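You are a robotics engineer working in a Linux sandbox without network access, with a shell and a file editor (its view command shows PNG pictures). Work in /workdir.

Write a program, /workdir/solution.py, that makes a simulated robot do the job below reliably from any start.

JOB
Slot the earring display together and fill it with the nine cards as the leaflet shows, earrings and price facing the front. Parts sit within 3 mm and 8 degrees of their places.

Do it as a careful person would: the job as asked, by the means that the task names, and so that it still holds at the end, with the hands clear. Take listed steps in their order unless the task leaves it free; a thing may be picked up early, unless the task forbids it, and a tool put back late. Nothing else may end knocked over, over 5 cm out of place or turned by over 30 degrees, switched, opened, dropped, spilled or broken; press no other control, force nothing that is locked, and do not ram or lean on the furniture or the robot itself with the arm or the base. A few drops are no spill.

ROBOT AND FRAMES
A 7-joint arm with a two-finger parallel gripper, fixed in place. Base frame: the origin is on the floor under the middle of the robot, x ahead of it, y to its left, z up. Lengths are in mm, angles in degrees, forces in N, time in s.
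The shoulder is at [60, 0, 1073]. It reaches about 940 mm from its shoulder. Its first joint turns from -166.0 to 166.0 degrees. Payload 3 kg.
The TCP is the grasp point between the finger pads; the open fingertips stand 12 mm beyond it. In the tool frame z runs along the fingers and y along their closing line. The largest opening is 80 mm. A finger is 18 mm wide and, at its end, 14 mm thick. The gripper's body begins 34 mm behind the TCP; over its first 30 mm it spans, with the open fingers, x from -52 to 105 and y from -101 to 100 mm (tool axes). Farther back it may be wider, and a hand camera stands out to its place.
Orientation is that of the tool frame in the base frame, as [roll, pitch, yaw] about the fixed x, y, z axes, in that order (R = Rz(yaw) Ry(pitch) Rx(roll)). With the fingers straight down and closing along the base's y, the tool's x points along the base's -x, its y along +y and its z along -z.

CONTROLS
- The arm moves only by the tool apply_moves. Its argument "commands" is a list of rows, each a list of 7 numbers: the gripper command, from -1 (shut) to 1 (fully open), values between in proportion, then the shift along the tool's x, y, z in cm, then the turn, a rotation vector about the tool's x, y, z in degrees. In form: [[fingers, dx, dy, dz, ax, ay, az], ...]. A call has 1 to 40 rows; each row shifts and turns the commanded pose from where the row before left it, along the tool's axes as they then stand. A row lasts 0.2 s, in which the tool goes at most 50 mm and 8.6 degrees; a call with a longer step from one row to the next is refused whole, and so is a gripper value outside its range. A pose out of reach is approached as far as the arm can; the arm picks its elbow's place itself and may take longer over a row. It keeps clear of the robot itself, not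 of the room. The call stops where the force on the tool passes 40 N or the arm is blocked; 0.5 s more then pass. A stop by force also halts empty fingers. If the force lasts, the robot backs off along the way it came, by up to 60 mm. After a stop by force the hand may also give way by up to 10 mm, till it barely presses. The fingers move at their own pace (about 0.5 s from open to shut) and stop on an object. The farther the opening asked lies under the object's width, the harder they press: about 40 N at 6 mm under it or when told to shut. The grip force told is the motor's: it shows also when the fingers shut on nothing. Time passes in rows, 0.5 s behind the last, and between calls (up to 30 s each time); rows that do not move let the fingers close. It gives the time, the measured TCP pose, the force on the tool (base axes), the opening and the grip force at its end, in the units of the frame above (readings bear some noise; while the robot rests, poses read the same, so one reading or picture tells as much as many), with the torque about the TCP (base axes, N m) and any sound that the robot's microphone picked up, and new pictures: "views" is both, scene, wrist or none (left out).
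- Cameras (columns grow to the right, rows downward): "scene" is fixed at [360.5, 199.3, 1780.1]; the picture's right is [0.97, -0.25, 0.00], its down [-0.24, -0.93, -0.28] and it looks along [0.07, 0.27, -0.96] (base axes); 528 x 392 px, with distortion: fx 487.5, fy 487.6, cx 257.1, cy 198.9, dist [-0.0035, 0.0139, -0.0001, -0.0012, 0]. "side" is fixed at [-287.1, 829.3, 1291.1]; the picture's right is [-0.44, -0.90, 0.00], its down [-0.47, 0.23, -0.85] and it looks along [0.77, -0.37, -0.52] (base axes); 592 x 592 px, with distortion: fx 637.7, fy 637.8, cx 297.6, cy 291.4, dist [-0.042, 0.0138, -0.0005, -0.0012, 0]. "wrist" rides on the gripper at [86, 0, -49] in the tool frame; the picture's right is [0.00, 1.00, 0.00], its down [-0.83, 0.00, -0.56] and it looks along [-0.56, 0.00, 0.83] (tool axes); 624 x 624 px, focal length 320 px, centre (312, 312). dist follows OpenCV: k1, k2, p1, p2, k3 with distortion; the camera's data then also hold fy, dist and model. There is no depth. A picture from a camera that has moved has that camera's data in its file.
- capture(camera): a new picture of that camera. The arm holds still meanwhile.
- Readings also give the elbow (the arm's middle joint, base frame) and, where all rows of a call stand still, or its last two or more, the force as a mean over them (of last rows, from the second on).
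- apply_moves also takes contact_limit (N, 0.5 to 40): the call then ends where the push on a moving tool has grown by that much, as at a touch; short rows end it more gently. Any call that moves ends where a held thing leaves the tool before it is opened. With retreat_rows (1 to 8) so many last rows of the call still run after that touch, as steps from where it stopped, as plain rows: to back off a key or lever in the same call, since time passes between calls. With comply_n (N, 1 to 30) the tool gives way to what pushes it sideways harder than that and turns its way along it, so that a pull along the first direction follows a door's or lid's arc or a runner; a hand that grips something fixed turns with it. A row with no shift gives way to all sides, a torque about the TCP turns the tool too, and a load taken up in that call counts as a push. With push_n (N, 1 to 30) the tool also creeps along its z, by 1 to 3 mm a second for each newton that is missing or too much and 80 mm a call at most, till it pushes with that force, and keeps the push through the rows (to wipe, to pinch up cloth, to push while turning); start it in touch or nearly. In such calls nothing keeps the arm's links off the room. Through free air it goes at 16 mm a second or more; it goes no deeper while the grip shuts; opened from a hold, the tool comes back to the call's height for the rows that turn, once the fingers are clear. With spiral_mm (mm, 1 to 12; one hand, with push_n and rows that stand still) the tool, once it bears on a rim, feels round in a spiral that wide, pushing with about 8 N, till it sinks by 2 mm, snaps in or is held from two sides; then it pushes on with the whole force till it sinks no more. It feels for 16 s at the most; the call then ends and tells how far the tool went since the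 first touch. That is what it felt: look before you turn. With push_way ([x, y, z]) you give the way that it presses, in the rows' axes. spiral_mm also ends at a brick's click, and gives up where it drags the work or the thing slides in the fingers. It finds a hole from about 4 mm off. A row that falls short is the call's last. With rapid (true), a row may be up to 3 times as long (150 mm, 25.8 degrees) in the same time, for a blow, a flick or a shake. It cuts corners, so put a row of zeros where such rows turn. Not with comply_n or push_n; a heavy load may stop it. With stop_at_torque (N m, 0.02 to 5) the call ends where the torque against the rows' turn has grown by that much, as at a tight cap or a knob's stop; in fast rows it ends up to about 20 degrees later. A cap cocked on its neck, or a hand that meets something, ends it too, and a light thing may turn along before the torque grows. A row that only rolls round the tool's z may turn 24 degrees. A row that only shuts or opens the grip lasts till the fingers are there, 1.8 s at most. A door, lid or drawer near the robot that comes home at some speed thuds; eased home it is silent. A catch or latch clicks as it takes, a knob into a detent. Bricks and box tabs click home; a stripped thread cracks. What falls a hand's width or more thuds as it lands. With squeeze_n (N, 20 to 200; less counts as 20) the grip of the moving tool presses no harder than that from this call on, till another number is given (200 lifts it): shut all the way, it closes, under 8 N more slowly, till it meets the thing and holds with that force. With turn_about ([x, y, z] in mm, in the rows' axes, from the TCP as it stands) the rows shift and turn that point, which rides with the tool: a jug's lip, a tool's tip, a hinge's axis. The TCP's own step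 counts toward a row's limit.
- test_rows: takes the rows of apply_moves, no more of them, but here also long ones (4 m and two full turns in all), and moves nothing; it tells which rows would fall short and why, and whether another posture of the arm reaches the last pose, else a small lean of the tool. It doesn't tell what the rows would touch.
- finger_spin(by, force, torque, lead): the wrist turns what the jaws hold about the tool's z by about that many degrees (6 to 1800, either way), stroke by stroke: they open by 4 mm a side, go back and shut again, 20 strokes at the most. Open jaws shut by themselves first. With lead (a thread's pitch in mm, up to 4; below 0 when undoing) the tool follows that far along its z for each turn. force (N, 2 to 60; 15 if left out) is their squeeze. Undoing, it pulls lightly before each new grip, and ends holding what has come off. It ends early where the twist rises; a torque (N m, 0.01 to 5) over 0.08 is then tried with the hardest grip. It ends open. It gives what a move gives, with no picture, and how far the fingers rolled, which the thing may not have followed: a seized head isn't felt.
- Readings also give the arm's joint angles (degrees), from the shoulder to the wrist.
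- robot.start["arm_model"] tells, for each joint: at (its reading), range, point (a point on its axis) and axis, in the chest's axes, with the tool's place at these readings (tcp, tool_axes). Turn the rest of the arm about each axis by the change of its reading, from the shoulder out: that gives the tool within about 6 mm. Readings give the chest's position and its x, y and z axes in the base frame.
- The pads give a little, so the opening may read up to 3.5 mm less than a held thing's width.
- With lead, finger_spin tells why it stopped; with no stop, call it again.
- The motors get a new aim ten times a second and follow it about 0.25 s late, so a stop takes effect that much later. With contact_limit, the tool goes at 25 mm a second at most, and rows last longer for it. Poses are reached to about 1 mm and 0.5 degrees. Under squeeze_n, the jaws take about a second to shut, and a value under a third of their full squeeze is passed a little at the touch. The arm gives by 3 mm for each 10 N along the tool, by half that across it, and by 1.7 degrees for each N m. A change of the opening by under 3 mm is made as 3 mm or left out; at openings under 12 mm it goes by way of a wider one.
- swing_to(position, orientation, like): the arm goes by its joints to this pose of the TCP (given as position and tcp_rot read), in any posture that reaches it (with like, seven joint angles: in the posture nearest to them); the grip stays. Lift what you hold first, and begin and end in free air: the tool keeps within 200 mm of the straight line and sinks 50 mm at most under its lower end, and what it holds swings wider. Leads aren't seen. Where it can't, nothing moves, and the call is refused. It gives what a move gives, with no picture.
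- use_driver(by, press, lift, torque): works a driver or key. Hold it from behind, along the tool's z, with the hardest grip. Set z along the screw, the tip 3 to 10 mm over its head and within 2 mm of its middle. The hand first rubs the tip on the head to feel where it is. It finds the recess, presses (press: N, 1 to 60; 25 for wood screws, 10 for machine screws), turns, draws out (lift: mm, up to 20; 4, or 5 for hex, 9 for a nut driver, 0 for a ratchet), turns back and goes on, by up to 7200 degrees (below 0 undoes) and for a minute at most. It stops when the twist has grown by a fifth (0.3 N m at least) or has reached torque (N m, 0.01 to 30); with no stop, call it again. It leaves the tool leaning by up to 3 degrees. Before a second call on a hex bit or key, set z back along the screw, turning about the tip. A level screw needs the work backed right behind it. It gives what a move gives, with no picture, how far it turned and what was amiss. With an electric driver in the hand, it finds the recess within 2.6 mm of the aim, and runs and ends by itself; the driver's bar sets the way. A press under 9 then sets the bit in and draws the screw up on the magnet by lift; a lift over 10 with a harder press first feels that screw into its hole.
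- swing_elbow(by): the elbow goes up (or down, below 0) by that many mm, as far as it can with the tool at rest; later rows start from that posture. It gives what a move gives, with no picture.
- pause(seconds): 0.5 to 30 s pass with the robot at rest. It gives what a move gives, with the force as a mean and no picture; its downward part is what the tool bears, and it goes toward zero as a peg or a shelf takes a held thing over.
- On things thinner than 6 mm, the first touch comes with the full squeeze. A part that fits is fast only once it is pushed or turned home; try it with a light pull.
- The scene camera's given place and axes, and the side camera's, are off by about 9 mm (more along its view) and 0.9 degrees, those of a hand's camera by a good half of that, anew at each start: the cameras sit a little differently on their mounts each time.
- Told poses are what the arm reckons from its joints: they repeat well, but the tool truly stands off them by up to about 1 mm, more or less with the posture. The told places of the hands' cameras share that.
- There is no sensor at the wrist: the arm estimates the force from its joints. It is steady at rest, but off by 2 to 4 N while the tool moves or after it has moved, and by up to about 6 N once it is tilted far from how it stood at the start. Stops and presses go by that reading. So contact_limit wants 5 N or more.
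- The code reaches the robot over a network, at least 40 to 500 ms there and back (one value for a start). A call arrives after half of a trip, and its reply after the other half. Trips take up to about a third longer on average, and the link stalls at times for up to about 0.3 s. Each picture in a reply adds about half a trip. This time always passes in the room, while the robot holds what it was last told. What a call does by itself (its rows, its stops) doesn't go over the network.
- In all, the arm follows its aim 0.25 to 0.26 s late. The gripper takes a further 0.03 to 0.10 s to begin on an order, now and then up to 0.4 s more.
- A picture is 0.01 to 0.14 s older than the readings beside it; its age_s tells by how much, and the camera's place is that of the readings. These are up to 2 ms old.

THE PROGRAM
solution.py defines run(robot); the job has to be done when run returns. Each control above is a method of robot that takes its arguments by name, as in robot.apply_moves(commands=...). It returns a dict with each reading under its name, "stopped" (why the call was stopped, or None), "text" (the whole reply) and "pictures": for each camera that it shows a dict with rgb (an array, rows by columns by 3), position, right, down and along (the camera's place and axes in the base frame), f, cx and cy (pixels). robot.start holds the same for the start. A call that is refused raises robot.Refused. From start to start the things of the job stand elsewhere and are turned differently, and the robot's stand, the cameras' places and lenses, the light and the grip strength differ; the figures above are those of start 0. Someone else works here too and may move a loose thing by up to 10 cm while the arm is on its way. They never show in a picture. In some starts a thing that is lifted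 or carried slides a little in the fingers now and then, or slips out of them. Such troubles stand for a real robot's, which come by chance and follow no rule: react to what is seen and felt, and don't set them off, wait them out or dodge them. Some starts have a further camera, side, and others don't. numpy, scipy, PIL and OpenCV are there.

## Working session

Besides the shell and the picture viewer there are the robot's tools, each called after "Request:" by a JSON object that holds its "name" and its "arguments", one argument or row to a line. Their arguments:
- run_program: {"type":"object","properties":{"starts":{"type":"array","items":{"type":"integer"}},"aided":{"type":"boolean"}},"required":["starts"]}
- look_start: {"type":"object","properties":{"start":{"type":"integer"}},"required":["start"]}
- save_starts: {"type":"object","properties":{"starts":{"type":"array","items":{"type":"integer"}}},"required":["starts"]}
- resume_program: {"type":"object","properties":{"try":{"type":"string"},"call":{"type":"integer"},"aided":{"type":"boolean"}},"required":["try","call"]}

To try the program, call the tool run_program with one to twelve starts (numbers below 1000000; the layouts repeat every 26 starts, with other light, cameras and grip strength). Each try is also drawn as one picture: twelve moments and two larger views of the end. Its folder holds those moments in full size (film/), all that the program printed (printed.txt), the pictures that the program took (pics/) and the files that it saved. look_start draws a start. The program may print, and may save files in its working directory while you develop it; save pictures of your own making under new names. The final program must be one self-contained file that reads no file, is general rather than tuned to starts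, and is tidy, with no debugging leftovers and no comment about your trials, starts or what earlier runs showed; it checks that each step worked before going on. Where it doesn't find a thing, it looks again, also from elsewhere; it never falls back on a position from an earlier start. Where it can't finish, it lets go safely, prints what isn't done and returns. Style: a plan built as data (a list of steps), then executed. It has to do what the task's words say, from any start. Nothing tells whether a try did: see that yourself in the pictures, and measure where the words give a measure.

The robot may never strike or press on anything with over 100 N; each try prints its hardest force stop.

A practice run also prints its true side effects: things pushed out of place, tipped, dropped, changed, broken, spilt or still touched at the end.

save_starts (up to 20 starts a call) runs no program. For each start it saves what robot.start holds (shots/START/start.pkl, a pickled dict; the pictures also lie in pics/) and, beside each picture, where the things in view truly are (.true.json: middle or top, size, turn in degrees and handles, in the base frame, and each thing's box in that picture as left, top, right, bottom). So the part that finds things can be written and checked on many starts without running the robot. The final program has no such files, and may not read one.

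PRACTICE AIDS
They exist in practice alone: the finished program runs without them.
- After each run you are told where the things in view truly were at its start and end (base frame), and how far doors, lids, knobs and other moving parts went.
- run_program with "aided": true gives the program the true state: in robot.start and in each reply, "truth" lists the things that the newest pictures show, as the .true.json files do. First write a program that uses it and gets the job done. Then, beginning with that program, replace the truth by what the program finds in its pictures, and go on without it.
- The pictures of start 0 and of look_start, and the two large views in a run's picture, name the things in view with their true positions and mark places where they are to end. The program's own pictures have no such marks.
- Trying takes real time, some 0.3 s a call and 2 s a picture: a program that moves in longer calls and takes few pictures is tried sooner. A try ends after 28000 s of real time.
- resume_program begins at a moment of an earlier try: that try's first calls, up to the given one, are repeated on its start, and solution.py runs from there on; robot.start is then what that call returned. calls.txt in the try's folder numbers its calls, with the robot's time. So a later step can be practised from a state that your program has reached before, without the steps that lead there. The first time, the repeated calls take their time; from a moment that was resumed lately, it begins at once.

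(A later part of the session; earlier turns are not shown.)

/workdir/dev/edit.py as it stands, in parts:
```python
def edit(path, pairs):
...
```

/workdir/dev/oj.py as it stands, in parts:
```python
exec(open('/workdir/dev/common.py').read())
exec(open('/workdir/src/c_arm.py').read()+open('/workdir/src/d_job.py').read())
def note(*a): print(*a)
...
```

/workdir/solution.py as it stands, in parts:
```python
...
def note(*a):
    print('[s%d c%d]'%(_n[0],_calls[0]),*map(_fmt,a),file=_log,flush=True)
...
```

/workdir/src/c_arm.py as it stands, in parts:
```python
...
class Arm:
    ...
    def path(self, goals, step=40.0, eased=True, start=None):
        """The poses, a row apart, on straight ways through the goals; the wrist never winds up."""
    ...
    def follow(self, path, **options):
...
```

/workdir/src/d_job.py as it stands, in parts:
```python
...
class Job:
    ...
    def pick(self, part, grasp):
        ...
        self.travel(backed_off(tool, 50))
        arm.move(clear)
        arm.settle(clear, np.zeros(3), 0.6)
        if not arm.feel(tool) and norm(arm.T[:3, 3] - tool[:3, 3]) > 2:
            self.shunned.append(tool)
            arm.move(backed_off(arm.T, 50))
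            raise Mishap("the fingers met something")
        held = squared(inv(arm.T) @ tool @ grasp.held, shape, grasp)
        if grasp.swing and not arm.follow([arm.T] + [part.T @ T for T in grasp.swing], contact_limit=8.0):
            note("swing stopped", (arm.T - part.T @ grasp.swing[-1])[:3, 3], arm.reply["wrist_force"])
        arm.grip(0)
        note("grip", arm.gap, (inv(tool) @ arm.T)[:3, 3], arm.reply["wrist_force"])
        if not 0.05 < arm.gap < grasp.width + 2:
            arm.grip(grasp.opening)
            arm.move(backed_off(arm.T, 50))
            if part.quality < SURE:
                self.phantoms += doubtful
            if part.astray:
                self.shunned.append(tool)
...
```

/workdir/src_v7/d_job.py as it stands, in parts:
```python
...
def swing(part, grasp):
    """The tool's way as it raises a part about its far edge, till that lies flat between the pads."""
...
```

```bash
cd /workdir && ./rc.sh '052_*' | cut -c1-1300
```

```text
## 052_start1
plaque: [s11]!plaque slipped  G(0 -0 40)(0  -1)l2 [s18]!plaque is not where it was G(0 -0 40)(0  -1)l2 [s25]!plaque is not where it was srch0.00/0.96 
  [s40]lies(192 -57 22)n( 1 )top(-.1 0 1)q0.99 G(0 -0 40)(0  -1)l6 [c103]gap3.2 in6 in8 in7 in9 in7 in9 in9 in9 in7 in6 h3 CHECK1.0/0/1.00
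pink front: [s74]!slipped  srch0.27/0.99 
  [s89]lies(170 -54 7)n(.1 -.1 1)top(.5 -.8 -.2)q0.98 G(0 -0 68)(0  -1)l4 [c343]gap0.9 in4 h-1 CHECK1.3/5/0.99
teal front: [s99]!slipped  srch0.00/0.98 
  [s115]lies(102 -136 148)n(.2 1 )top(1 -.2 )q0.0 srch0.00/0.14 G(0 -0 68)(0  -1)l5 [c427]gap0.9 in4 h-1 CHECK1.7/4/0.99
black front: [s129]!slipped  srch0.26/0.88 
  [s144]lies(236 -34 12)n( 0 1)top(1 0 0)q0.87 G(3 10 62)( -.9 -.3)l20 [c502]gap0.0 [s147]!fingers missed black card srch0.20/0.81 
  [s162]lies(232 -33 12)n(  1)top(1 0 0)q0.93 G(3 10 62)(0 -.9 -.3)l20 [c546]gap0.0 [s165]!fingers missed black card srch0.20/0.88 
  [s180]lies(229 -33 12)n( 0 1)top(1 0 0)q0.94 G(3 10 62)( -.9 -.3)l20 [c592]gap0.0 [s183]!fingers missed black card srch0.19/0.85 
  [s198]lies(224 -33 12)n( 0 1)top(1 0 0)q0.94 G(3 10 62)(0 -.9 -.3)l20 [c638]gap0.0 [s201]!fingers missed black card srch0.19/0.88 
  [s216]lies(219 -32 12)n( 0 1)top(1 0 0)q0.95 G(3 10 62)( -.9 -.3)l20 [c683]gap0.0 [s219]!fingers missed black card G(0 -0 68)(0  -1)l12 [s227]!is not where it was srch0.20/0.85 
  [s242]lies(215 -33 12)n(  1)top(1 0 0)q0.93 G(3 10 62)(0 -.9 -.3)l20 [c744]gap0.0 [s245]!fingers missed black card G(0 -0 68)(0  -1)l8 [s253]!is not where it was srch0.18/0.86 
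  [s268]lies(207 -34 13)n( 0 1)top(1 -.1 0)q0.9 G(3 10 62)( -.9 -.3)l22 [c808]gap0.0 [s271]!fingers missed black card G(0 -0 68)(0  -1)l14 [s279]!is not where it was srch0.00/0.91 
  [s294]lies(193 -38 13)n( -.1 1)top(1 -.1 0)q0.94 G(10 10 62)(0 -.9 -.3)l23 [c871]gap0.0 [s297]!fingers missed black card GAVE UP
## 052_start14
plaque: [s11]!plaque slipped  G(0 -0 40)(0  -1)l0 [c53]gap3.8 [s19]!plaque slipped  [s23]!no plaque can be taken srch0.33/0.95 
  [s38]lies(250 -30 6)n(0 -.3 -1)top(0 1 -.3)q0.98 [s38]!no plaque can be taken GAVE UP
pink front: [s80]!slipped  G(0 -0 68)(0  -1)l4 [c252]gap1.0 in4 h-1 CHECK0.9/5/0.99
teal front: [s94]!slipped  srch0.22/0.94 
  [s109]lies(183 -42 13)n(-.3  .9)top(.9  .3)q0.96 G(3 9 65)( -.9 -.5)l8 [c333]gap0.0 [s112]!fingers missed teal card srch0.16/0.87 
  [s127]lies(177 -42 9)n(-.2 0 1)top(1  .2)q0.9 G(19 8 60)(0 -.9 -.5)l16 [s130]!fingers met something srch0.13/0.87 
  [s145]lies(176 -42 8)n(-.2 0 1)top(1  .2)q0.93 G(0 -0 68)(0  -1)l3 [c417]gap1.0 in5 h-1 CHECK1.1/5/0.87
black front: [s156]!slipped  G(0 -0 68)(0  -1)l5 [c472]gap1.0 in4 h-1 CHECK1.4/5/0.85
## 052_start2
plaque: [s11]!plaque slipped  G(0 -0 40)(0  -1)l1 [c50]gap3.2 in4 h-2 CHECK0.8/0/0.99
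pink front: [s47]!slipped  G(0 -0 68)(0  -1)l5 [c181]gap0.9 in4 h2 CHECK1.1/4/1.00
teal front: [s61]!slipped  srch0.17/0.95 
  [s76]lies(82 -104 8)n( -.3 1)top(0 -1 -.3)q0.98 [c248]slide(116 -53)>(96 -82)2deg slid(-0 0 0) srch0.00/0.69 
  [s84]lies(-3 -60 4)n(-.1  1)top(1 -.1 .1)q0.31 srch0.00/0.34 srch0.00/0.14 G(0 -0 68)(0  -1)l6 [c301]gap0.9 in4 h-5 srch0.16/0.96 
  [s108]lies(-4 11 14)n(0  1)top(0 -1 )q1.0 G(0 -0 68)(0  -1)l5 [c345]gap0.9 in3 h-4 srch0.17/0.16 srch0.00/0.00 srch0.19/0.15 [s129]!no can be taken srch0.15/0.94 
  [s144]lies(5 9 19)n(0  -1)top( 1 )q0.91 [s144]!no can be taken GAVE UP
black front: [s155]!slipped  srch0.21/0.91 
  [s170]lies(344 -49 12)n( 0 1)top(-.1 -1 )q0.94 G(-3 10 62)(0 -.9 -.3)l20 [c500]gap0.0 [s173]!fingers missed black card srch0.22/0.90 
  [s188]lies(344 -46 12)n(  1)top(-.1 -1 )q0.94 G(-3 10 62)( -.9 -.3)l20 [c546]gap0.0 [s191]!fingers missed black card srch0.17/0.87 
  [s206]lies(344 -43 12)n(  1)top(-.1 -1 )q0.95 G(-3 10 60)(0 -.9 -.3)l19 [c590]gap0.0 [s209]!fingers missed black card srch0.20/0.93 
  [s224]lies(345 -39 12)n(0  1)top(-.1 -1 )q0.93 G(3 10 60)( -.9 -.3)l19 [c635]gap0.0 [s227]!fingers missed black card srch0.19/0.91 
  [s242]lies(345 -36 12)n(  1)top(-.1 -1 )q0.92 G(3 10 67)(0 -.9 -.5)l27 [c680]gap0.0 [s245]!fingers missed black card srch0.21/0.93 
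  [s260]lies(345 -31 11)n( .1 -1)top(.1 1 .1)q0.95 G(0 -0 68)(0  -1)l5 [c725]gap0.9 in24 in24 in10 in10 in10 in10 in9 in14 in8 in8 in8 in10 in10 in10 in10 in10 in15 in9 [s265]!does not go in in5 h-4 srch0.44/0.93 
  [s281]lies(345 -32 10)n( .1 -1)top(.1 1 .1)q0.95 [c896]slide(357 24)>(335 -80)5deg slid(-90 -11 -0) srch0.21/0.91 
  [s288]lies(345 -37 10)n(0 .1 -1)top(.1 1 .1)q0.93 G(0 -0 68)(0  -1)l5 [c928]gap0.9 in24 in24 in10 in9 in9 in9 in10 in10 in10 in9 in9 in10 in9 in9 in10 in10 in15 in9 [s293]!does not go in in6 h-3 srch0.40/0.98 
  [s309]lies(345 -37 10)n(0 .1 -1)top(.1 1 .1)q0.94 [c1103]slide(338 21)>(328 -74)-84deg slid(1 -96 -19) srch0.15/0.89 
  [s316]lies(345 -37 10)n(0 .1 -1)top(.1 1 .1)q0.96 [s316]!no can be taken srch0.36/0.92 
  [s331]lies(345 -37 10)n(0 .1 -1)top(.1 1 .1)q0.92 [c1159]slide(348 20)>(333 -75)-84deg [c1167  passed its limit at 46 N ] slid(6 -98 -22) GAVE UP
## 052_start6
plaque: [s11]!plaque slipped  G(0 -0 40)(0  -1)l1 [c48]gap3.2 in3 h0 CHECK0.8/1/0.95
pink front: [s46]!slipped  srch0.00/1.00 
  [s61]lies(-49 -77 32)n(0 -.9 .5)top(0 -.5 -.9)q1.0 G(0 -0 68)(0  -1)l5 [c212]gap0.8 in3 h-1 CHECK1.6/5/1.00
teal front: [s71]!slipped  srch0.29/0.81 
  [s86]lies(181 -54 5)n(0 0 1)top( -1 0)q0.86 G(0 -0 68)(0  -1)l5 [c284]gap0.8 in4 h-1 CHECK1.7/5/0.99
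black front: [s96]!slipped  G(0 -0 68)(0  -1)l6 [c334]gap1.6 in4 h-2 CHECK1.8/5/0.98
## 052_start7
plaque: [s11]!plaque slipped  G(0 -0 40)(0  -1)l0 [c44]gap2.6 in4 h-0 CHECK0.9/1/1.00
pink front: [s45]!slipped  srch0.15/0.97 
  [s60]lies(36 -60 43)n( -.1 1)top( -1 -.1)q0.99 G(-3 8 54)(0 -.9 -.3)l26 [c207]gap0.0 [s63]!fingers missed pink card srch0.17/1.00 
  [s78]lies(37 -54 44)n( -.1 1)top( -1 -.1)q1.0 G(3 8 54)( -.9 -.3)l26 [c253]gap0.0 [s81]!fingers missed pink card srch0.20/0.99 
  [s96]lies(36 -52 43)n( -.2 1)top( -1 -.2)q1.0 G(-3 8 54)(0 -.9 -.3)l32 [c297]gap0.0 [s99]!fingers missed pink card srch0.59/1.00 
  [s114]lies(35 -44 47)n(0 -.3 1)top( -1 -.3)q0.98 G(2 -0 67)(-.3  -1)l16 [s118]!is not where it was CHECK12.4/8/0.55 srch0.22/0.99 
  [s134]lies(36 -44 47)n(0 -.3 1)top( -1 -.3)q0.96 G(5 8 7)( -.8 .6)l20 [s137]!arm did not get there (out of reac CHECK5.1/19/0.45 srch0.20/0.98 
  [s153]lies(36 -44 47)n(0 -.3 1)top( -1 -.3)q0.96 G(5 8 7)(0 -.8 .6)l20 [s156]!arm did not get there (out of reac srch0.17/0.96 
  [s172]lies(35 -44 47)n(0 -.3 1)top( -1 -.3)q0.96 G(5 8 7)( -.8 .6)l20 [s175]!arm did not get there (out of reac CHECK2.4/13/0.59 srch0.38/0.99 
  [s191]lies(35 -44 47)n( -.3 1)top( -1 -.3)q0.94 G(5 8 7)(0 -.8 .6)l20 [s194]!arm did not get there (out of reac CHECK6.5/5/0.42 srch0.32/0.96 
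  [s210]lies(36 -44 48)n( -.3 1)top( -1 -.3)q1.0 G(5 8 7)( -.8 .6)l20 [s213]!arm did not get there (out of reac srch0.76/0.99 
  [s229]lies(35 -44 47)n(0 -.3 1)top( -1 -.3)q1.0 G(-5 7 4)( -.6 .8)l32 [s232]!arm did not get there (out of reac srch0.28/0.97 
  [s248]lies(35 -44 48)n( -.3 1)top( -1 -.3)q1.0 G(5 7 4)(0 -.6 .8)l32 [s251]!arm did not get there (out of reac GAVE UP
teal front: [s262]!arm did not get there (out of reac srch0.00/0.96 
  [s278]lies(231 0 63)n(-.1 1 -.2)top(-.7  .7)q0.92 G(5 -0 65)(-.8  -.6)l11 [s282]!arm did not get there (out of reac srch0.00/0.93 
  [s298]lies(139 8 106)n(-.5 .8 -.4)top(-.6 0 .8)q0.83 G(4 -0 66)(-.7  -.7)l24 [s302]!arm did not get there (out of reac srch0.00/0.73 
  [s319]lies(75 -166 163)n(-.4 .7 .6)top(-.9 -.4 )q0.06 srch0.00/0.32 srch0.00/0.91 
  [s331]lies(-108 31 97)n(.7 .5 -.6)top(.7 -.1 .7)q0.68 srch0.00/0.91 
  [s339]lies(267 55 38)n(-.4 .8 -.4)top(-.8 -.2 .6)q0.84 G(4 -0 66)(-.7  -.7)l22 [s342]!arm did not get there (out of reac CHECK5.1/5/0.52 srch0.00/0.84 
  [s358]lies(144 -0 92)n(-.2 1 -.2)top(-.8 -.1 .6)q0.9 G(4 -0 66)(-.7  -.7)l13 [s362]!is not where it was srch0.00/0.48 
  [s379]lies(87 37 137)n(1 .1 -.1)top(-.1 .2 -1)q0.55 srch0.00/0.83 
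  [s387]lies(180 46 47)n(-.3 .9 0)top(-.6 -.2 .8)q0.72 srch0.00/0.96 
  [s395]lies(23 -155 150)n(-.3 .9 -.2)top(.9 .4 )q0.31 srch0.00/1.00 
  [s403]lies(284 9 13)n(-.6 .8 )top(.8 .6 )q0.36 srch0.96 G(4 -0 66)(-.7  -.7)l45 [s409]!arm did not get there (out of reac srch0.00/0.83 
  [s426]lies(120 -58 143)n(0 .9 -.4)top(-.7 .3 .6)q0.73 srch0.00/0.94 
  [s434]lies(63 62 90)n(-.8 .5 -.3)top(-.5 -.3 .8)q0.73 srch0.00/0.79 
  [s442]lies(129 50 57)n(-.7 .4 -.5)top(-.6 -.2 .7)q0.25 srch0.00/0.83 
  [s449]lies(253 -41 46)n(-.1 .9 -.4)top(-.8 .2 .6)q0.9 G(24 -0 70)(-.7  -.7)l26 [s453]!is not where it was CHECK0.6/4/0.50 srch0.00/0.90 
  [s470]lies(211 -25 63)n(-.3 .9 -.4)top(-.7 .2 .7)q0.78 srch0.00/0.92 
  [s478]lies(269 -12 52)n(.1 1 0)top(-.6 .1 .8)q0.6 srch0.00/0.86 
  [s486]lies(106 48 102)n(-.7 .5 -.4)top(-.5 -.2 .8)q0.27 srch0.00/0.94 
  [s493]lies(261 -9 38)n(.2 1 .1)top(-.7  .7)q0.88 G(5 -0 65)(-.8  -.6)l9 [s497]!is not where it was G(4 -0 66)(-.7  -.7)l45 [s504]!arm did not get there (out of reac srch0.00/0.72 
  [s521]lies(212 -24 99)n(-.2 .8 -.5)top(-.8 .1 .6)q0.61 srch0.00/0.71 
  [s529]lies(20 70 103)n(.1 .6 -.8)top(1 -.1 .1)q0.0 srch0.00/0.89 
  [s536]lies(184 42 96)n(-.4 .9 -.1)top(-.6 -.2 .7)q0.85 G(-18 -0 72)(-.3  -1)l28 [s540]!is not where it was srch0.00/0.95 
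  [s556]lies(173 10 79)n(-.2 1 -.2)top(-.7 0 .7)q0.83 G(4 -0 66)(-.7  -.7)l11 [s560]!is not where it was G(-3 0 67)(.5 0 -.9)l31 [s569]!is not where it was GAVE UP
black front: [s576]!arm did not get there (out of reac srch0.97 G(-2 0 67)(.3 0 -1)l16 [s591]!arm did not get there (out of reac srch0.54/0.87 
  [s608]lies(273 -14 34)n(.1 1 -.1)top(-.4 .1 .9)q0.7 srch0.62/0.78 
  [s616]lies(105 -147 55)n(-1 .1 0)top( .5 .9)q0.61 srch0.64/0.74 
  [s624]lies(264 -9 42)n( 1 .1)top(-.4 -.1 .9)q0.74 G(-3 0 67)(.5 0 -.9)l52 [s628]!is not where it was srch0.71/0.72 G(-24 0 70)(.7 0 -.7)l45 [s645]!arm did not get there (out of reac srch0.60/0.66 
  [s662]lies(71 -147 127)n(1 .1 -.3)top(.1 .9 .5)q0.3 srch0.55/0.64 
  [s670]lies(71 -152 103)n(-.9 .3 -.2)top( .5 .9)q0.44 srch0.63/0.62 srch0.55/0.54 srch0.61/0.81 
  [s686]lies(229 28 38)n(0 1 .2)top(-.3 -.2 .9)q0.51 G(-4 0 66)(.7 0 -.7)l45 [s690]!is not where it was G(-3 0 67)(.5 0 -.9)l30 [s699]!is not where it was srch0.29/0.44 srch0.69/0.69 srch0.96 G(-3 0 67)(.5 0 -.9)l31 [s724]!is not where it was G(-3 0 67)(.5 0 -.9)l30 [s733]!is not where it was srch0.65/0.61 srch0.56/0.66 
  [s754]lies(66 -124 120)n(1 .1 .1)top(-.2 .9 .5)q0.54 srch0.51/0.49 srch0.97 G(-3 0 67)(.5 0 -.9)l31 [s764]!arm did not get there (out of reac G(-23 0 71)(.6 0 -.8)l36 [s773]!is not where it was G(-2 0 67)(.3 0 -1)l16 [s782]!is not where it was srch0.49/0.89 
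  [s799]lies(337 41 32)n(0 1 .2)top(-.7 -.2 .7)q0.8 srch0.37/0.51 
  [s807]lies(131 -129 81)n(1 .1 0)top(0 .5 .9)q0.39 srch0.56/0.63 
  [s815]lies(249 -34 31)n( 1 -.2)top(-.2 .2 .9)q0.5 srch0.23/0.54 
  [s823]lies(99 -181 25)n(-1 0 -.2)top(.2 -.5 -.8)q0.41 srch0.61/0.88 
  [s831]lies(272 16 46)n(-.7 .3 -.6)top(-.7 -.2 .7)q0.23 G(4 -0 66)(-.7  -.7)l12 [s834]!arm did not get there (out of reac GAVE UP
## 052_start8
plaque: [s11]!plaque slipped  G(0 -0 40)(0  -1)l0 [c46]gap3.0 in4 h-0 CHECK0.8/1/0.83
pink front: [s47]!slipped  srch0.17/0.98 
  [s62]lies(-44 -84 25)n(0 -.7 .7)top( -.7 -.7)q0.95 G(5 7 4)(0 -.6 .8)l7 [c207]gap0.0 [s65]!fingers missed pink card srch0.22/1.00 
  [s80]lies(-45 -106 9)n(0 -.3 1)top(-.1 -1 -.3)q1.0 [c240]slide(-86 -69)>(-58 -89)34deg slid(-1 35 -10) srch0.17/0.99 
  [s87]lies(-44 -106 9)n(0 -.3 1)top(-.1 -1 -.3)q1.0 [c264]slide(-86 -69)>(-58 -89)34deg slid(-0 35 -11) srch0.20/0.99 
  [s94]lies(-45 -106 9)n(0 -.3 1)top(-.1 -1 -.3)q1.0 [c288]slide(-86 -69)>(-58 -89)34deg slid(-1 4 -1) srch0.22/1.00 
  [s101]lies(-31 -122 7)n(0 -.2 1)top(-.4 -.9 -.2)q1.0 G(-1 0 67)(.2 0 -1)l11 [c321]gap1.6 in4 h-1 CHECK0.9/5/0.99
teal front: [s111]!slipped  G(-1 0 67)(.2 0 -1)l12 [c370]gap1.6 in4 h-1 CHECK1.0/5/0.96
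black front: [s124]!slipped  srch0.28/0.89 
  [s139]lies(259 -50 12)n(0  1)top(0 -1 )q0.93 G(14 10 12)(-.3 -.9 0)l20 [c449]gap0.0 [s142]!fingers missed black card srch0.21/0.85 
  [s157]lies(256 -49 12)n(0  1)top(.1 -1 )q0.93 G(-16 10 12)(.3 -.9 0)l20 [c493]gap0.0 [s160]!fingers missed black card srch0.19/0.85 
  [s175]lies(259 -49 12)n(0 0 1)top(0 -1 0)q0.93 G(14 10 12)(-.3 -.9 )l20 [c538]gap0.0 [s178]!fingers missed black card srch0.18/0.88 
  [s193]lies(256 -49 12)n(0  1)top(.1 -1 )q0.93 G(-16 10 12)(.3 -.9 )l20 [c585]gap0.0 [s196]!fingers missed black card srch0.17/0.89 
  [s211]lies(259 -49 12)n(0 0 1)top( -1 )q0.93 G(0 -0 68)(0  -1)l5 [c631]gap1.6 in4 h-1 CHECK1.4/4/0.94
```

```bash
cd /workdir && cp -r src src_v9 && python3 - <<'E'
import sys; sys.path.insert(0,'dev')
from edit import edit
edit('src/d_job.py',[('''        if grasp.swing and not arm.follow([arm.T] + [part.T @ T for T in grasp.swing], contact_limit=8.0):
            note("swing stopped", (arm.T - part.T @ grasp.swing[-1])[:3, 3], arm.reply["wrist_force"])
''','''        if grasp.swing:
            arm.follow([arm.T] + [part.T @ T for T in grasp.swing], contact_limit=8.0)
            note("swing", (arm.T - part.T @ grasp.swing[-1])[:3, 3], arm.reply["wrist_force"])
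''')])
E
cat > final.sh <<'E'
#!/bin/sh
cd /workdir && cat src/a_geom.py src/b_vision.py src/c_arm.py src/d_job.py | grep -v '^ *note(' > solution.py && python3 -m py_compile solution.py && wc -l solution.py && ! grep -n 'note(' solution.py
E
chmod +x final.sh; ./final.sh; cat src/a_geom.py | sed -n 1,333p
```

```text
1821 solution.py
"""Slots the earring display together and fills it with the nine cards.

Every part is found by fitting its outline to pictures of the hand camera. It is measured again
in the fingers over its place, set in by feel, and checked in a picture before the next step.
Poses are 4 x 4 matrices. The tray's frame has its origin under the middle of the display's
base, x to the display's right, y to its back and z up. Lengths are in mm, angles in degrees.
"""
from dataclasses import dataclass, replace
from functools import lru_cache
from itertools import chain, groupby, islice, product

import cv2
import numpy as np
from numpy.linalg import inv, norm
from scipy.ndimage import gaussian_filter
from scipy.signal import fftconvolve
from scipy.spatial.transform import Rotation


# ---------------------------------------------------------------- poses

def pose(rotation=np.eye(3), place=(0, 0, 0)):
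    T = np.eye(4)
    T[:3, :3], T[:3, 3] = rotation, place
    return T


def shift(x=0.0, y=0.0, z=0.0):
    return pose(place=(x, y, z))


def spin(x=0.0, y=0.0, z=0.0):
    return pose(Rotation.from_rotvec([x, y, z], degrees=True).as_matrix())


def twist(six):
    return shift(*six[:3]) @ spin(*six[3:6])


def twists(sixes):
    T = np.repeat(np.eye(4)[None], len(sixes), 0)
    T[:, :3, :3] = Rotation.from_rotvec(sixes[:, 3:], degrees=True).as_matrix()
    T[:, :3, 3] = sixes[:, :3]
    return T


def typical(poses):
    return pose(poses[0, :3, :3], poses[:, :3, 3].mean(0))[None]


def about(point, T):
    return shift(*point) @ T @ inv(shift(*point))


def rotvec(T):
    return Rotation.from_matrix(T[:3, :3]).as_rotvec(degrees=True)


def apply(T, points):
    return np.asarray(points, float) @ T[:3, :3].T + T[:3, 3]


def heading(vector):
    return np.degrees(np.arctan2(vector[1], vector[0]))


def wrap(angle):
    return (angle + 180) % 360 - 180


def levelled(T):
    return shift(*T[:3, 3]) @ spin(z=heading(T[:3, 1]) - 90)


def between(a, b):
    return np.degrees(np.arccos(np.clip(np.dot(a, b) / norm(a) / norm(b), -1, 1)))


def span(reach, step):
    """Evenly spaced values from -reach to reach, 0 among them."""
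    return np.arange(-round(reach / step), round(reach / step) + 1) * step


def grid(*axes):
    return np.stack(np.meshgrid(*axes, indexing="ij"), -1).reshape(-1, len(axes)).astype(float)


def box(x, y, z):
    """Two opposite corners; a single number stands for that much to either side."""
    return np.array([sorted(a) if np.ndim(a) else (-a, a) for a in (x, y, z)], float).T


def clearance(T, boxes, solids):
    """At least how far the boxes at the pose T are from the solids, each a pose with boxes."""
    frames = inv(T) @ np.array([S for S, parts in solids for _ in parts])
    theirs = np.concatenate([parts for _, parts in solids])
    sides = frames[:, :3, :3].transpose(0, 2, 1)
    middles = frames[:, :3, 3] + np.einsum("mi,mij->mj", theirs.mean(1), sides)
    own = np.broadcast_to(np.eye(3), sides.shape)
    slant = np.cross(own[:, :, None], sides[:, None]).reshape(-1, 9, 3)
    axes = np.concatenate([own, sides, slant], 1)
    length = norm(axes, axis=2, keepdims=True)
    axes = np.where(length > 1e-6, axes / np.maximum(length, 1e-6), (0, 0, 1))
    apart = np.abs(axes @ boxes.mean(1).T - axes @ middles[:, :, None])
    apart -= np.abs(axes) @ (boxes[:, 1] - boxes[:, 0]).T / 2
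    apart -= np.abs(axes @ frames[:, :3, :3]) @ (theirs[:, 1] - theirs[:, 0])[:, :, None] / 2
    return apart.max(1).min()


# ---------------------------------------------------------------- the kit

class Shape:
    """A kind of part, with its origin in the middle of its foot, x along it and -y its front.

    edges:   (end, end, normal of one face, normal of the other)
    boxes:   its bulk, for what it hides and what the hand must keep off
    spots:   (point, normal) where its colour shows
    holds:   (x, z) where the middle of the pads may take it, the best first
    width:   between the pads; opening: of the fingers on their way to it
    turns:   about its z, that leave it the same
    holder:  the box of the rack it is delivered in
    foot:    half the length of the edge with which a board stands in its slot
    marks:   (points, normal) of its lettering or slots, which tell its flips apart
    flips:   turns about its middle that leave its outline the same
    pinches: (x, z, heading, width) where a stiff board that lies flat is taken by its edges
    rims:    (x, z, outward angle from z toward x) where a finger may reach round its outline
    """

    def __init__(self, name, colour, edges, boxes, spots, holds=(), width=0, opening=0,
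                 turns=(0,), holder=None, foot=0, convex=True, marks=None, flips=(), pinches=(),
                 rims=()):
        self.name, self.colour, self.holder, self.convex = name, colour, holder, convex
        self.holds, self.width, self.opening, self.turns = holds, width, opening, turns
        self.edges, self.boxes, self.foot = np.array(edges, float), np.array(boxes), foot
        self.spots, self.marks = np.array(spots, float), marks
        self.pinches, self.rims = pinches, rims
        self.corners = np.unique(self.edges[:, :2].reshape(-1, 3), axis=0)
        self.middle = (self.corners.min(0) + self.corners.max(0)) / 2
        self.radius = norm(self.corners - self.middle, axis=1).max()
        self.flips = [about(self.middle, turn) for turn in (np.eye(4), *flips)]

    def samples(self, step):
        """Points along the edges, with their direction and the normals of both faces."""
        rows = []
        for a, b, n1, n2 in self.edges:
            length = norm(b - a)
            count = max(1, round(length / step))
            rows += [(a + (b - a) * (i + 0.5) / count, (b - a) / length, n1, n2)
                     for i in range(count)]
        return np.array(rows).transpose(1, 0, 2)


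def prism(profile, thickness):
    """Edges of a board whose outline runs anticlockwise in x and z."""
    p = np.array(profile, float)
    along = np.roll(p, -1, 0) - p
    out = np.c_[along[:, 1], 0 * along[:, 0], -along[:, 0]] / norm(along, axis=1)[:, None]
    h, edges = thickness / 2, []
    for i, (x, z) in enumerate(p):
        x2, z2 = p[i] + along[i]
        edges += [((x, s * h, z), (x2, s * h, z2), out[i], (0, s, 0)) for s in (-1, 1)]
        edges.append(((x, -h, z), (x, h, z), out[i - 1], out[i]))
    return edges


def board(length, thickness, height):
    x = length / 2
    return prism([(-x, 0), (x, 0), (x, height), (-x, height)], thickness)


def board_rims(length, height):
    x = length / 2
    return [(s * along, z, s * outward) for s in (-1, 1) for along, z, outward in (
        (3, height, 0), (10, height, 0), (x - 7, height, 0), (x, height - 3, 90),
        (x, height - 10, 90), (x, 12, 90), (x, 4, 90), (x - 7, 0, 180), (5, 0, 180))]


def slot(x, y, z, dx, dy):
    p = [(x + i * dx / 2, y + j * dy / 2, z) for i, j in ((-1, -1), (1, -1), (1, 1), (-1, 1))]
    return [(p[i - 1], p[i], (0, 0, 1), (0, 0, 1)) for i in range(4)]


def hole(radius, facets=12):
    p = [apply(spin(z=360 * k / facets), (radius, 0, 0)) for k in range(facets)]
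    return [(p[i - 1], p[i], (0, 0, -1), (0, 0, -1)) for i in range(facets)]


def lathe(profile, facets, axis=(0, 0)):
    """Edges of a round thing whose outline (radius, z) runs from its foot to its top."""
    def at(k, r, z):
        a = 2 * np.pi * k / facets
        return np.array([r * np.cos(a), r * np.sin(a), z])

    steps = np.diff(profile, axis=0)
    out = [(0, -1)] + [np.array([dz, -dr]) / np.hypot(dr, dz) for dr, dz in steps] + [(0, 1)]
    edges = []
    for k, (i, p) in product(range(facets), enumerate(profile)):
        edges.append((at(k, *p), at(k + 1, *p), at(k + 0.5, *out[i]), at(k + 0.5, *out[i + 1])))
        if i:
            edges.append((at(k, *profile[i - 1]), at(k, *p),
                          at(k - 0.5, *out[i]), at(k + 0.5, *out[i])))
    return [(a + (*axis, 0), b + (*axis, 0), n1, n2) for a, b, n1, n2 in edges]


def face_spots(points, thickness):
    return [((x, s * thickness / 2, z), (0, s, 0)) for x, z in points for s in (-1, 1)]


def top_spots(points, z):
    return [((x, y, z), (0, 0, 1)) for x, y in points]


HALF_TURNS = [spin(x=180), spin(y=180), spin(z=180)]
BASE = Shape(
    "base", "wood",
    board(250, 170, 14) + slot(-90, 15, 13, 6.9, 91.4) + slot(90, 15, 13, 6.9, 91.4)
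    + slot(0, -68, 13, 111.4, 4.9)
    + [e for x in (-102, 102) for e in lathe([(3, 14), (3, 23.5)], 12, (x, -66))],
    [box(125, 85, (0, 14))],
    top_spots(product((-115, -40, 40, 115), (-50, 75)), 14))
SIDE = Shape(
    "side", "brown",
    prism([(-45, 0), (45, 0), (45, 10), (60, 10)]
          + [(x + dx, z + dz) for x, z in ((38, 92), (-2, 62), (-42, 32))
             for dx, dz in ((22, 0), (12.7, 0), (11.3, -6), (-11.3, -6), (-12.7, 0), (-18, 0))]
          + [(-60, 10), (-45, 10)], 6),
    [box(45, 3, (0, 26)), box(60, 3, (10, 26)), box((-20, 60), 3, (10, 56)),
     box((20, 60), 3, (10, 86))]
    + [box(x, 3, (z - 8, z)) for x, z in (((-60, -53.5), 32), ((-30.5, -20), 32),
                                          ((-20, -13.5), 62), ((9.5, 20), 62),
                                          ((20, 26.5), 92), ((49.5, 60), 92))],
    face_spots([(-52, 19), (-30, 19), (-12, 49), (10, 49), (0, 25), (28, 79), (52, 79), (52, 50),
                (52, 22)], 6) + top_spots([(38, 0)], 86)
    + [((60, 0, z), (1, 0, 0)) for z in (25, 50, 75)],
    [(30, 68), (44, 78)], 6, 21, holder=box(62, 10, (0, 10)), foot=45, convex=False,
    pinches=[(40, 76, 0, 40), (-2, 28, 90, 56), (-42, 13, 90, 26)])
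RAIL = Shape(
    "rail", "wood",
    board(230, 22, 20) + [e for x in (-70, 0, 70) for e in slot(x, 0, 19, 52.8, 2.0)],
    [box(115, 11, (0, 20))],
    top_spots(product((-108, -70, -35, 35, 70, 108), (-6, 6)), 20)
    + face_spots([(x, 11) for x in (-105, -35, 35, 105)], 22),
    [(0, 10), (-35, 10), (35, 10)], 22, 31, turns=(0, 180),
    marks=(grid((-80, -60, -10, 10, 60, 80), span(3, 0.75), [20]), (0, 0, 1)),
    flips=[spin(x=a) for a in (90, 180, 270)])
CONE = Shape(
    "cone", "brown", lathe([(12.5, 0), (12.5, 13), (3.5, 48), (1.2, 50)], 24) + hole(3.6),
    [box(10.5, 10.5, (0, 18)), box(7.5, 7.5, (18, 34)), box(4, 4, (34, 50))],
    [((r * c, r * s, z), (c, s, 0.1)) for r, z in ((8, 7), (7, 20), (3, 36))
     for c, s in ((1, 0), (0, 1), (-1, 0), (0, -1))],
    [(0, 12), (0, 16)], 25, 40, turns=range(0, 360, 15))
PLAQUE = Shape(
    "plaque", "purple", board(109.6, 3.6, 33.8), [box(55, 2, (0, 34))],
    [((x, -2, 31), (0, -1, 0)) for x in (-50, -25, 0, 25, 50)]
    + top_spots([(x, 0) for x in (-45, -25, 25, 45)], 34),
    [(0, 34), (-30, 34), (30, 34)], 4, 19, holder=box(60, 8, (0, 10)), foot=55,
    marks=(grid(span(44, 2), [-1.8], (20.5, 22, 24)), (0, -1, 0)), flips=HALF_TURNS,
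    pinches=[(x, 17, 90, 34) for x in (0, -25, 25)], rims=board_rims(109.6, 33.8))
CARDS = {colour: Shape(
    colour + " card", colour, board(52, 1.6, 72),
    [box(26, 0.8, (0, 72)), box(21, (-4.2, -1), (22, 52))],
    face_spots([(-22, 68), (0, 69), (22, 68), (-22, 54), (22, 54), (0, 52), (0, 20)], 1.6)
    + [((26 * s, 0, z), (s, 0, 0)) for z in (20, 40, 60) for s in (-1, 1)],
    [(0, 61.5), (-20, 66), (20, 66)], 1.6, 17, holder=box(38, 8, (0, 12)), foot=26, convex=False,
    marks=(grid(span(16, 1.6), [-0.8], (60, 62, 64)), (0, -1, 0)), flips=HALF_TURNS,
    rims=board_rims(52, 72))
    for colour in ("pink", "teal", "black")}

# Hue, saturation and value ranges. A hue range may pass through 0.
COLOURS = {
    "mat": ((195, 260), (0.08, 0.60), (0.10, 0.85)),
    "wood": ((27, 75), (0.12, 0.75), (0.28, 1.0)),
    "brown": ((355, 33), (0.42, 1.0), (0.10, 1.0)),
    "pink": ((305, 14), (0.14, 0.62), (0.28, 1.0)),
    "teal": ((135, 200), (0.26, 1.0), (0.15, 1.0)),
    "purple": ((255, 352), (0.20, 1.0), (0.10, 1.0)),
    "black": ((0, 360), (0.0, 0.50), (0.0, 0.33)),
}


def colour_mask(rgb, colour):
    h, s, v = cv2.split(cv2.cvtColor(cv2.GaussianBlur(rgb.astype(np.float32) / 255, (0, 0), 0.8),
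                                     cv2.COLOR_RGB2HSV))
    (h0, h1), (s0, s1), (v0, v1) = COLOURS[colour]
    hue = (h >= h0) & (h <= h1) if h0 < h1 else (h >= h0) | (h <= h1)
    return hue & (s >= s0) & (s <= s1) & (v >= v0) & (v <= v1 + 0.01)


def finger_boxes(gap):
    g = gap / 2
    return np.array([box(x, (s * (g + y0), s * (g + y1)), z) for s in (-1, 1)
                     for x, y0, y1, z in ((9.3, 0, 14.3, (-5.5, 12)), (10, 7, 20, (-14, -5.5)),
                                          (10.5, 10, 27, (-34, -14)))])


HAND_BOXES = np.array([
    box(24, 101, (-50, -34)), box(32, 101, (-140, -50)), box((-53, 0), 26, (-90, -45)),
    box((78, 97), 14, (-80, -45)), box((78, 107), 14, (-80, -56)), box((0, 90), 8, (-100, -64)),
    box(50, 55, (-260, -95))])


@dataclass(eq=False)
class Thing:
    """A part at a pose, with how well that pose fitted the pictures and its guess.

    It stands in its rack, or rests on something flat, or is astray and may lie any way.
    """
    shape: Shape
    T: np.ndarray
    racked: bool = False
    astray: bool = False
    quality: float = 0.0
    surprise: float = 0.0

    @property
    def rack(self):
        return levelled(self.T), self.shape.holder[None]

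    @property
    def middle(self):
        return apply(self.T, self.shape.middle)

    @property
    def corners(self):
        return apply(self.T, self.shape.corners)

    @property
    def solid(self):
        return self.T, self.shape.boxes

    @property
    def lowest(self):
        return self.corners[:, 2].min()
```

Request:
{"name": "run_program", "arguments": {
  "starts": [52,53]
}}

```text
start 52: the program ran to its end; ended at 2391 s after 1358 calls; force stops 0; side effects: none; picture: runs/053_start52/film.png
truly, at the start (base frame, mm): stepped side middle [288.0, 720.0, 805.0], turned -135.0 degrees; stepped side middle [320.0, 752.0, 805.0], turned -135.0 degrees; slotted rail middle [192.0, 619.0, 769.0], turned -44.0 degrees; pink display card middle [582.0, 343.0, 795.0], turned -45.0 degrees; teal display card middle [636.0, 290.0, 795.0], turned -45.0 degrees; black display card middle [689.0, 236.0, 795.0], turned -45.0 degrees; slotted rail middle [223.0, 651.0, 769.0], turned -46.0 degrees; teal display card middle [671.0, 325.0, 795.0], turned -45.0 degrees; black display card middle [725.0, 271.0, 795.0], turned -45.0 degrees; pink display card middle [618.0, 378.0, 795.0], turned -45.0 degrees; slotted rail middle [255.0, 682.0, 769.0], turned -45.0 degrees; black display card middle [760.0, 307.0, 795.0], turned -45.0 degrees; pink display card middle [653.0, 414.0, 795.0], turned -45.0 degrees; teal display card middle [707.0, 360.0, 795.0], turned -45.0 degrees; price plaque middle [603.0, 257.0, 776.0], turned -45.0 degrees; ring cone middle [448.0, 322.0, 784.0], turned 126.0 degrees
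truly, at the end (base frame, mm): stepped side middle [397.0, 563.0, 809.0], turned -45.0 degrees; stepped side middle [523.0, 435.0, 809.0], turned -45.0 degrees; slotted rail middle [431.0, 470.0, 794.0], turned -45.0 degrees; pink display card middle [378.0, 516.0, 830.0], turned -45.0 degrees; teal display card middle [428.0, 466.0, 830.0], turned -45.0 degrees; black display card middle [477.0, 416.0, 830.0], turned -45.0 degrees; slotted rail middle [459.0, 497.0, 824.0], turned -45.0 degrees; teal display card middle [406.0, 545.0, 860.0], turned -45.0 degrees; black display card middle [456.0, 494.0, 860.0], turned -45.0 degrees; pink display card middle [504.0, 445.0, 860.0], turned -45.0 degrees; slotted rail middle [487.0, 526.0, 854.0], turned -45.0 degrees; black display card middle [758.0, 304.0, 795.0], turned -45.0 degrees; pink display card middle [651.0, 411.0, 795.0], turned -45.0 degrees; teal display card middle [705.0, 357.0, 795.0], turned -45.0 degrees; price plaque middle [401.0, 440.0, 780.0], turned -45.0 degrees; ring cone middle [330.0, 514.0, 798.0], turned 158.0 degrees
Stopped: the black card of the middle row could not be fitted
Not done: black card of the middle row, pink card of the top row, teal card of the top row, black card of the top row

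start 53: the program ran to its end; ended at 919 s after 513 calls; force stops 0; side effects: none; picture: runs/053_start53/film.png
truly, at the start (base frame, mm): stepped side middle [253.0, 755.0, 805.0], turned -135.0 degrees; stepped side middle [285.0, 787.0, 805.0], turned -135.0 degrees; slotted rail middle [156.0, 654.0, 769.0], turned -44.0 degrees; pink display card middle [547.0, 378.0, 795.0], turned -45.0 degrees; teal display card middle [600.0, 325.0, 795.0], turned -45.0 degrees; black display card middle [654.0, 271.0, 795.0], turned -45.0 degrees; slotted rail middle [188.0, 686.0, 769.0], turned -46.0 degrees; teal display card middle [636.0, 360.0, 795.0], turned -45.0 degrees; black display card middle [689.0, 307.0, 795.0], turned -45.0 degrees; pink display card middle [582.0, 414.0, 795.0], turned -45.0 degrees; slotted rail middle [220.0, 718.0, 769.0], turned -45.0 degrees; black display card middle [725.0, 342.0, 795.0], turned -45.0 degrees; pink display card middle [618.0, 449.0, 795.0], turned -45.0 degrees; teal display card middle [671.0, 396.0, 795.0], turned -45.0 degrees; price plaque middle [568.0, 292.0, 776.0], turned -45.0 degrees; ring cone middle [493.0, 288.0, 784.0], turned 140.0 degrees
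truly, at the end (base frame, mm): stepped side middle [360.0, 600.0, 809.0], turned -45.0 degrees; stepped side middle [486.0, 472.0, 809.0], turned -45.0 degrees; slotted rail middle [394.0, 506.0, 794.0], turned -45.0 degrees; pink display card middle [341.0, 552.0, 830.0], turned -45.0 degrees; teal display card middle [390.0, 504.0, 830.0], turned -45.0 degrees; black display card middle [440.0, 453.0, 830.0], turned -45.0 degrees; slotted rail middle [422.0, 534.0, 824.0], turned -45.0 degrees; teal display card middle [369.0, 581.0, 860.0], turned -45.0 degrees; black display card middle [419.0, 531.0, 860.0], turned -45.0 degrees; pink display card middle [468.0, 482.0, 860.0], turned -45.0 degrees; slotted rail middle [450.0, 562.0, 854.0], turned -45.0 degrees; black display card middle [398.0, 609.0, 890.0], turned -45.0 degrees; pink display card middle [447.0, 559.0, 890.0], turned -45.0 degrees; teal display card middle [497.0, 509.0, 890.0], turned -45.0 degrees; price plaque middle [363.0, 477.0, 780.0], turned -45.0 degrees; ring cone middle [437.0, 406.0, 798.0], turned 169.0 degrees
All is in place.
```

```bash
cd /workdir && cat runs/053_start52/printed.txt | cut -c1-150 | head -40; ls runs/053_start52 runs/053_start52/pics | head -20; ls runs/053_start52/pics | wc -l; sed -n 1,419p src/b_vision.py | grep -n '^def \|^class \|    def '
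```

```text
Stopped: the black card of the middle row could not be fitted
Not done: black card of the middle row, pink card of the top row, teal card of the top row, black card of the top row
runs/053_start52:
calls.txt
film
film.png
pics
printed.txt
solution.py

runs/053_start52/pics:
000_scene.json
000_scene.png
000_side.json
000_side.png
000_wrist.json
000_wrist.png
003_wrist.json
003_wrist.png
005_wrist.json
005_wrist.png
007_wrist.json
638
5:def told_camera(picture):
10:def first_hit(eye, rays, solids, margin=0.0):
22:def facing(sight, n1, n2):
30:def edge_maps(soft):
55:class Shot:
58:    def __init__(self, picture, tool, gap, mount):
69:    def camera(self):
72:    def project(self, points, camera=None):
77:    def inside(self, pixels, border=4):
80:    def lookup(self, image, pixels, *layer):
84:    def mask(self, colour):
89:    def open_to_view(self, thing, points, others):
96:    def pixels(self, poses, local):
102:    def colour_share(self, colour, spots, poses):
111:    def edge_share(self, samples, poses, close=True):
126:    def depth_map(self, solids):
132:    def votes(self, colour, points, alike, unlike):
145:    def match(self, thing, others, reach):
181:def solve(residuals, start, sigmas, softness):
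193:def fit(thing, shots, others, sigmas, pivot, reaches=(5, 4, 2.5, 2), firsts=None, mount_sigmas=()):
207:        def residuals(x):
223:def locate(thing, shots, others, sigmas, pivot=None, tries=1500):
245:def rate(thing, shots, others):
265:def marked(thing, shots, others):
278:def right_way_round(thing, shots, others, expected):
280:    def merit(flipped):
287:def hunt(shape, shots, alike, unlike, region, cell=2.0):
303:    def filled(votes, poses, local):
328:def rank(shape, shots, turns, places, racked=False):
350:def distinct(ranked, shape, apart):
364:def off_mat(x, y):
369:def tray_in(picture):
380:    def seen_from_above(z):
390:    def best_at(z, yaws):
413:def base_in(shot, near, reach, height, turn):
```

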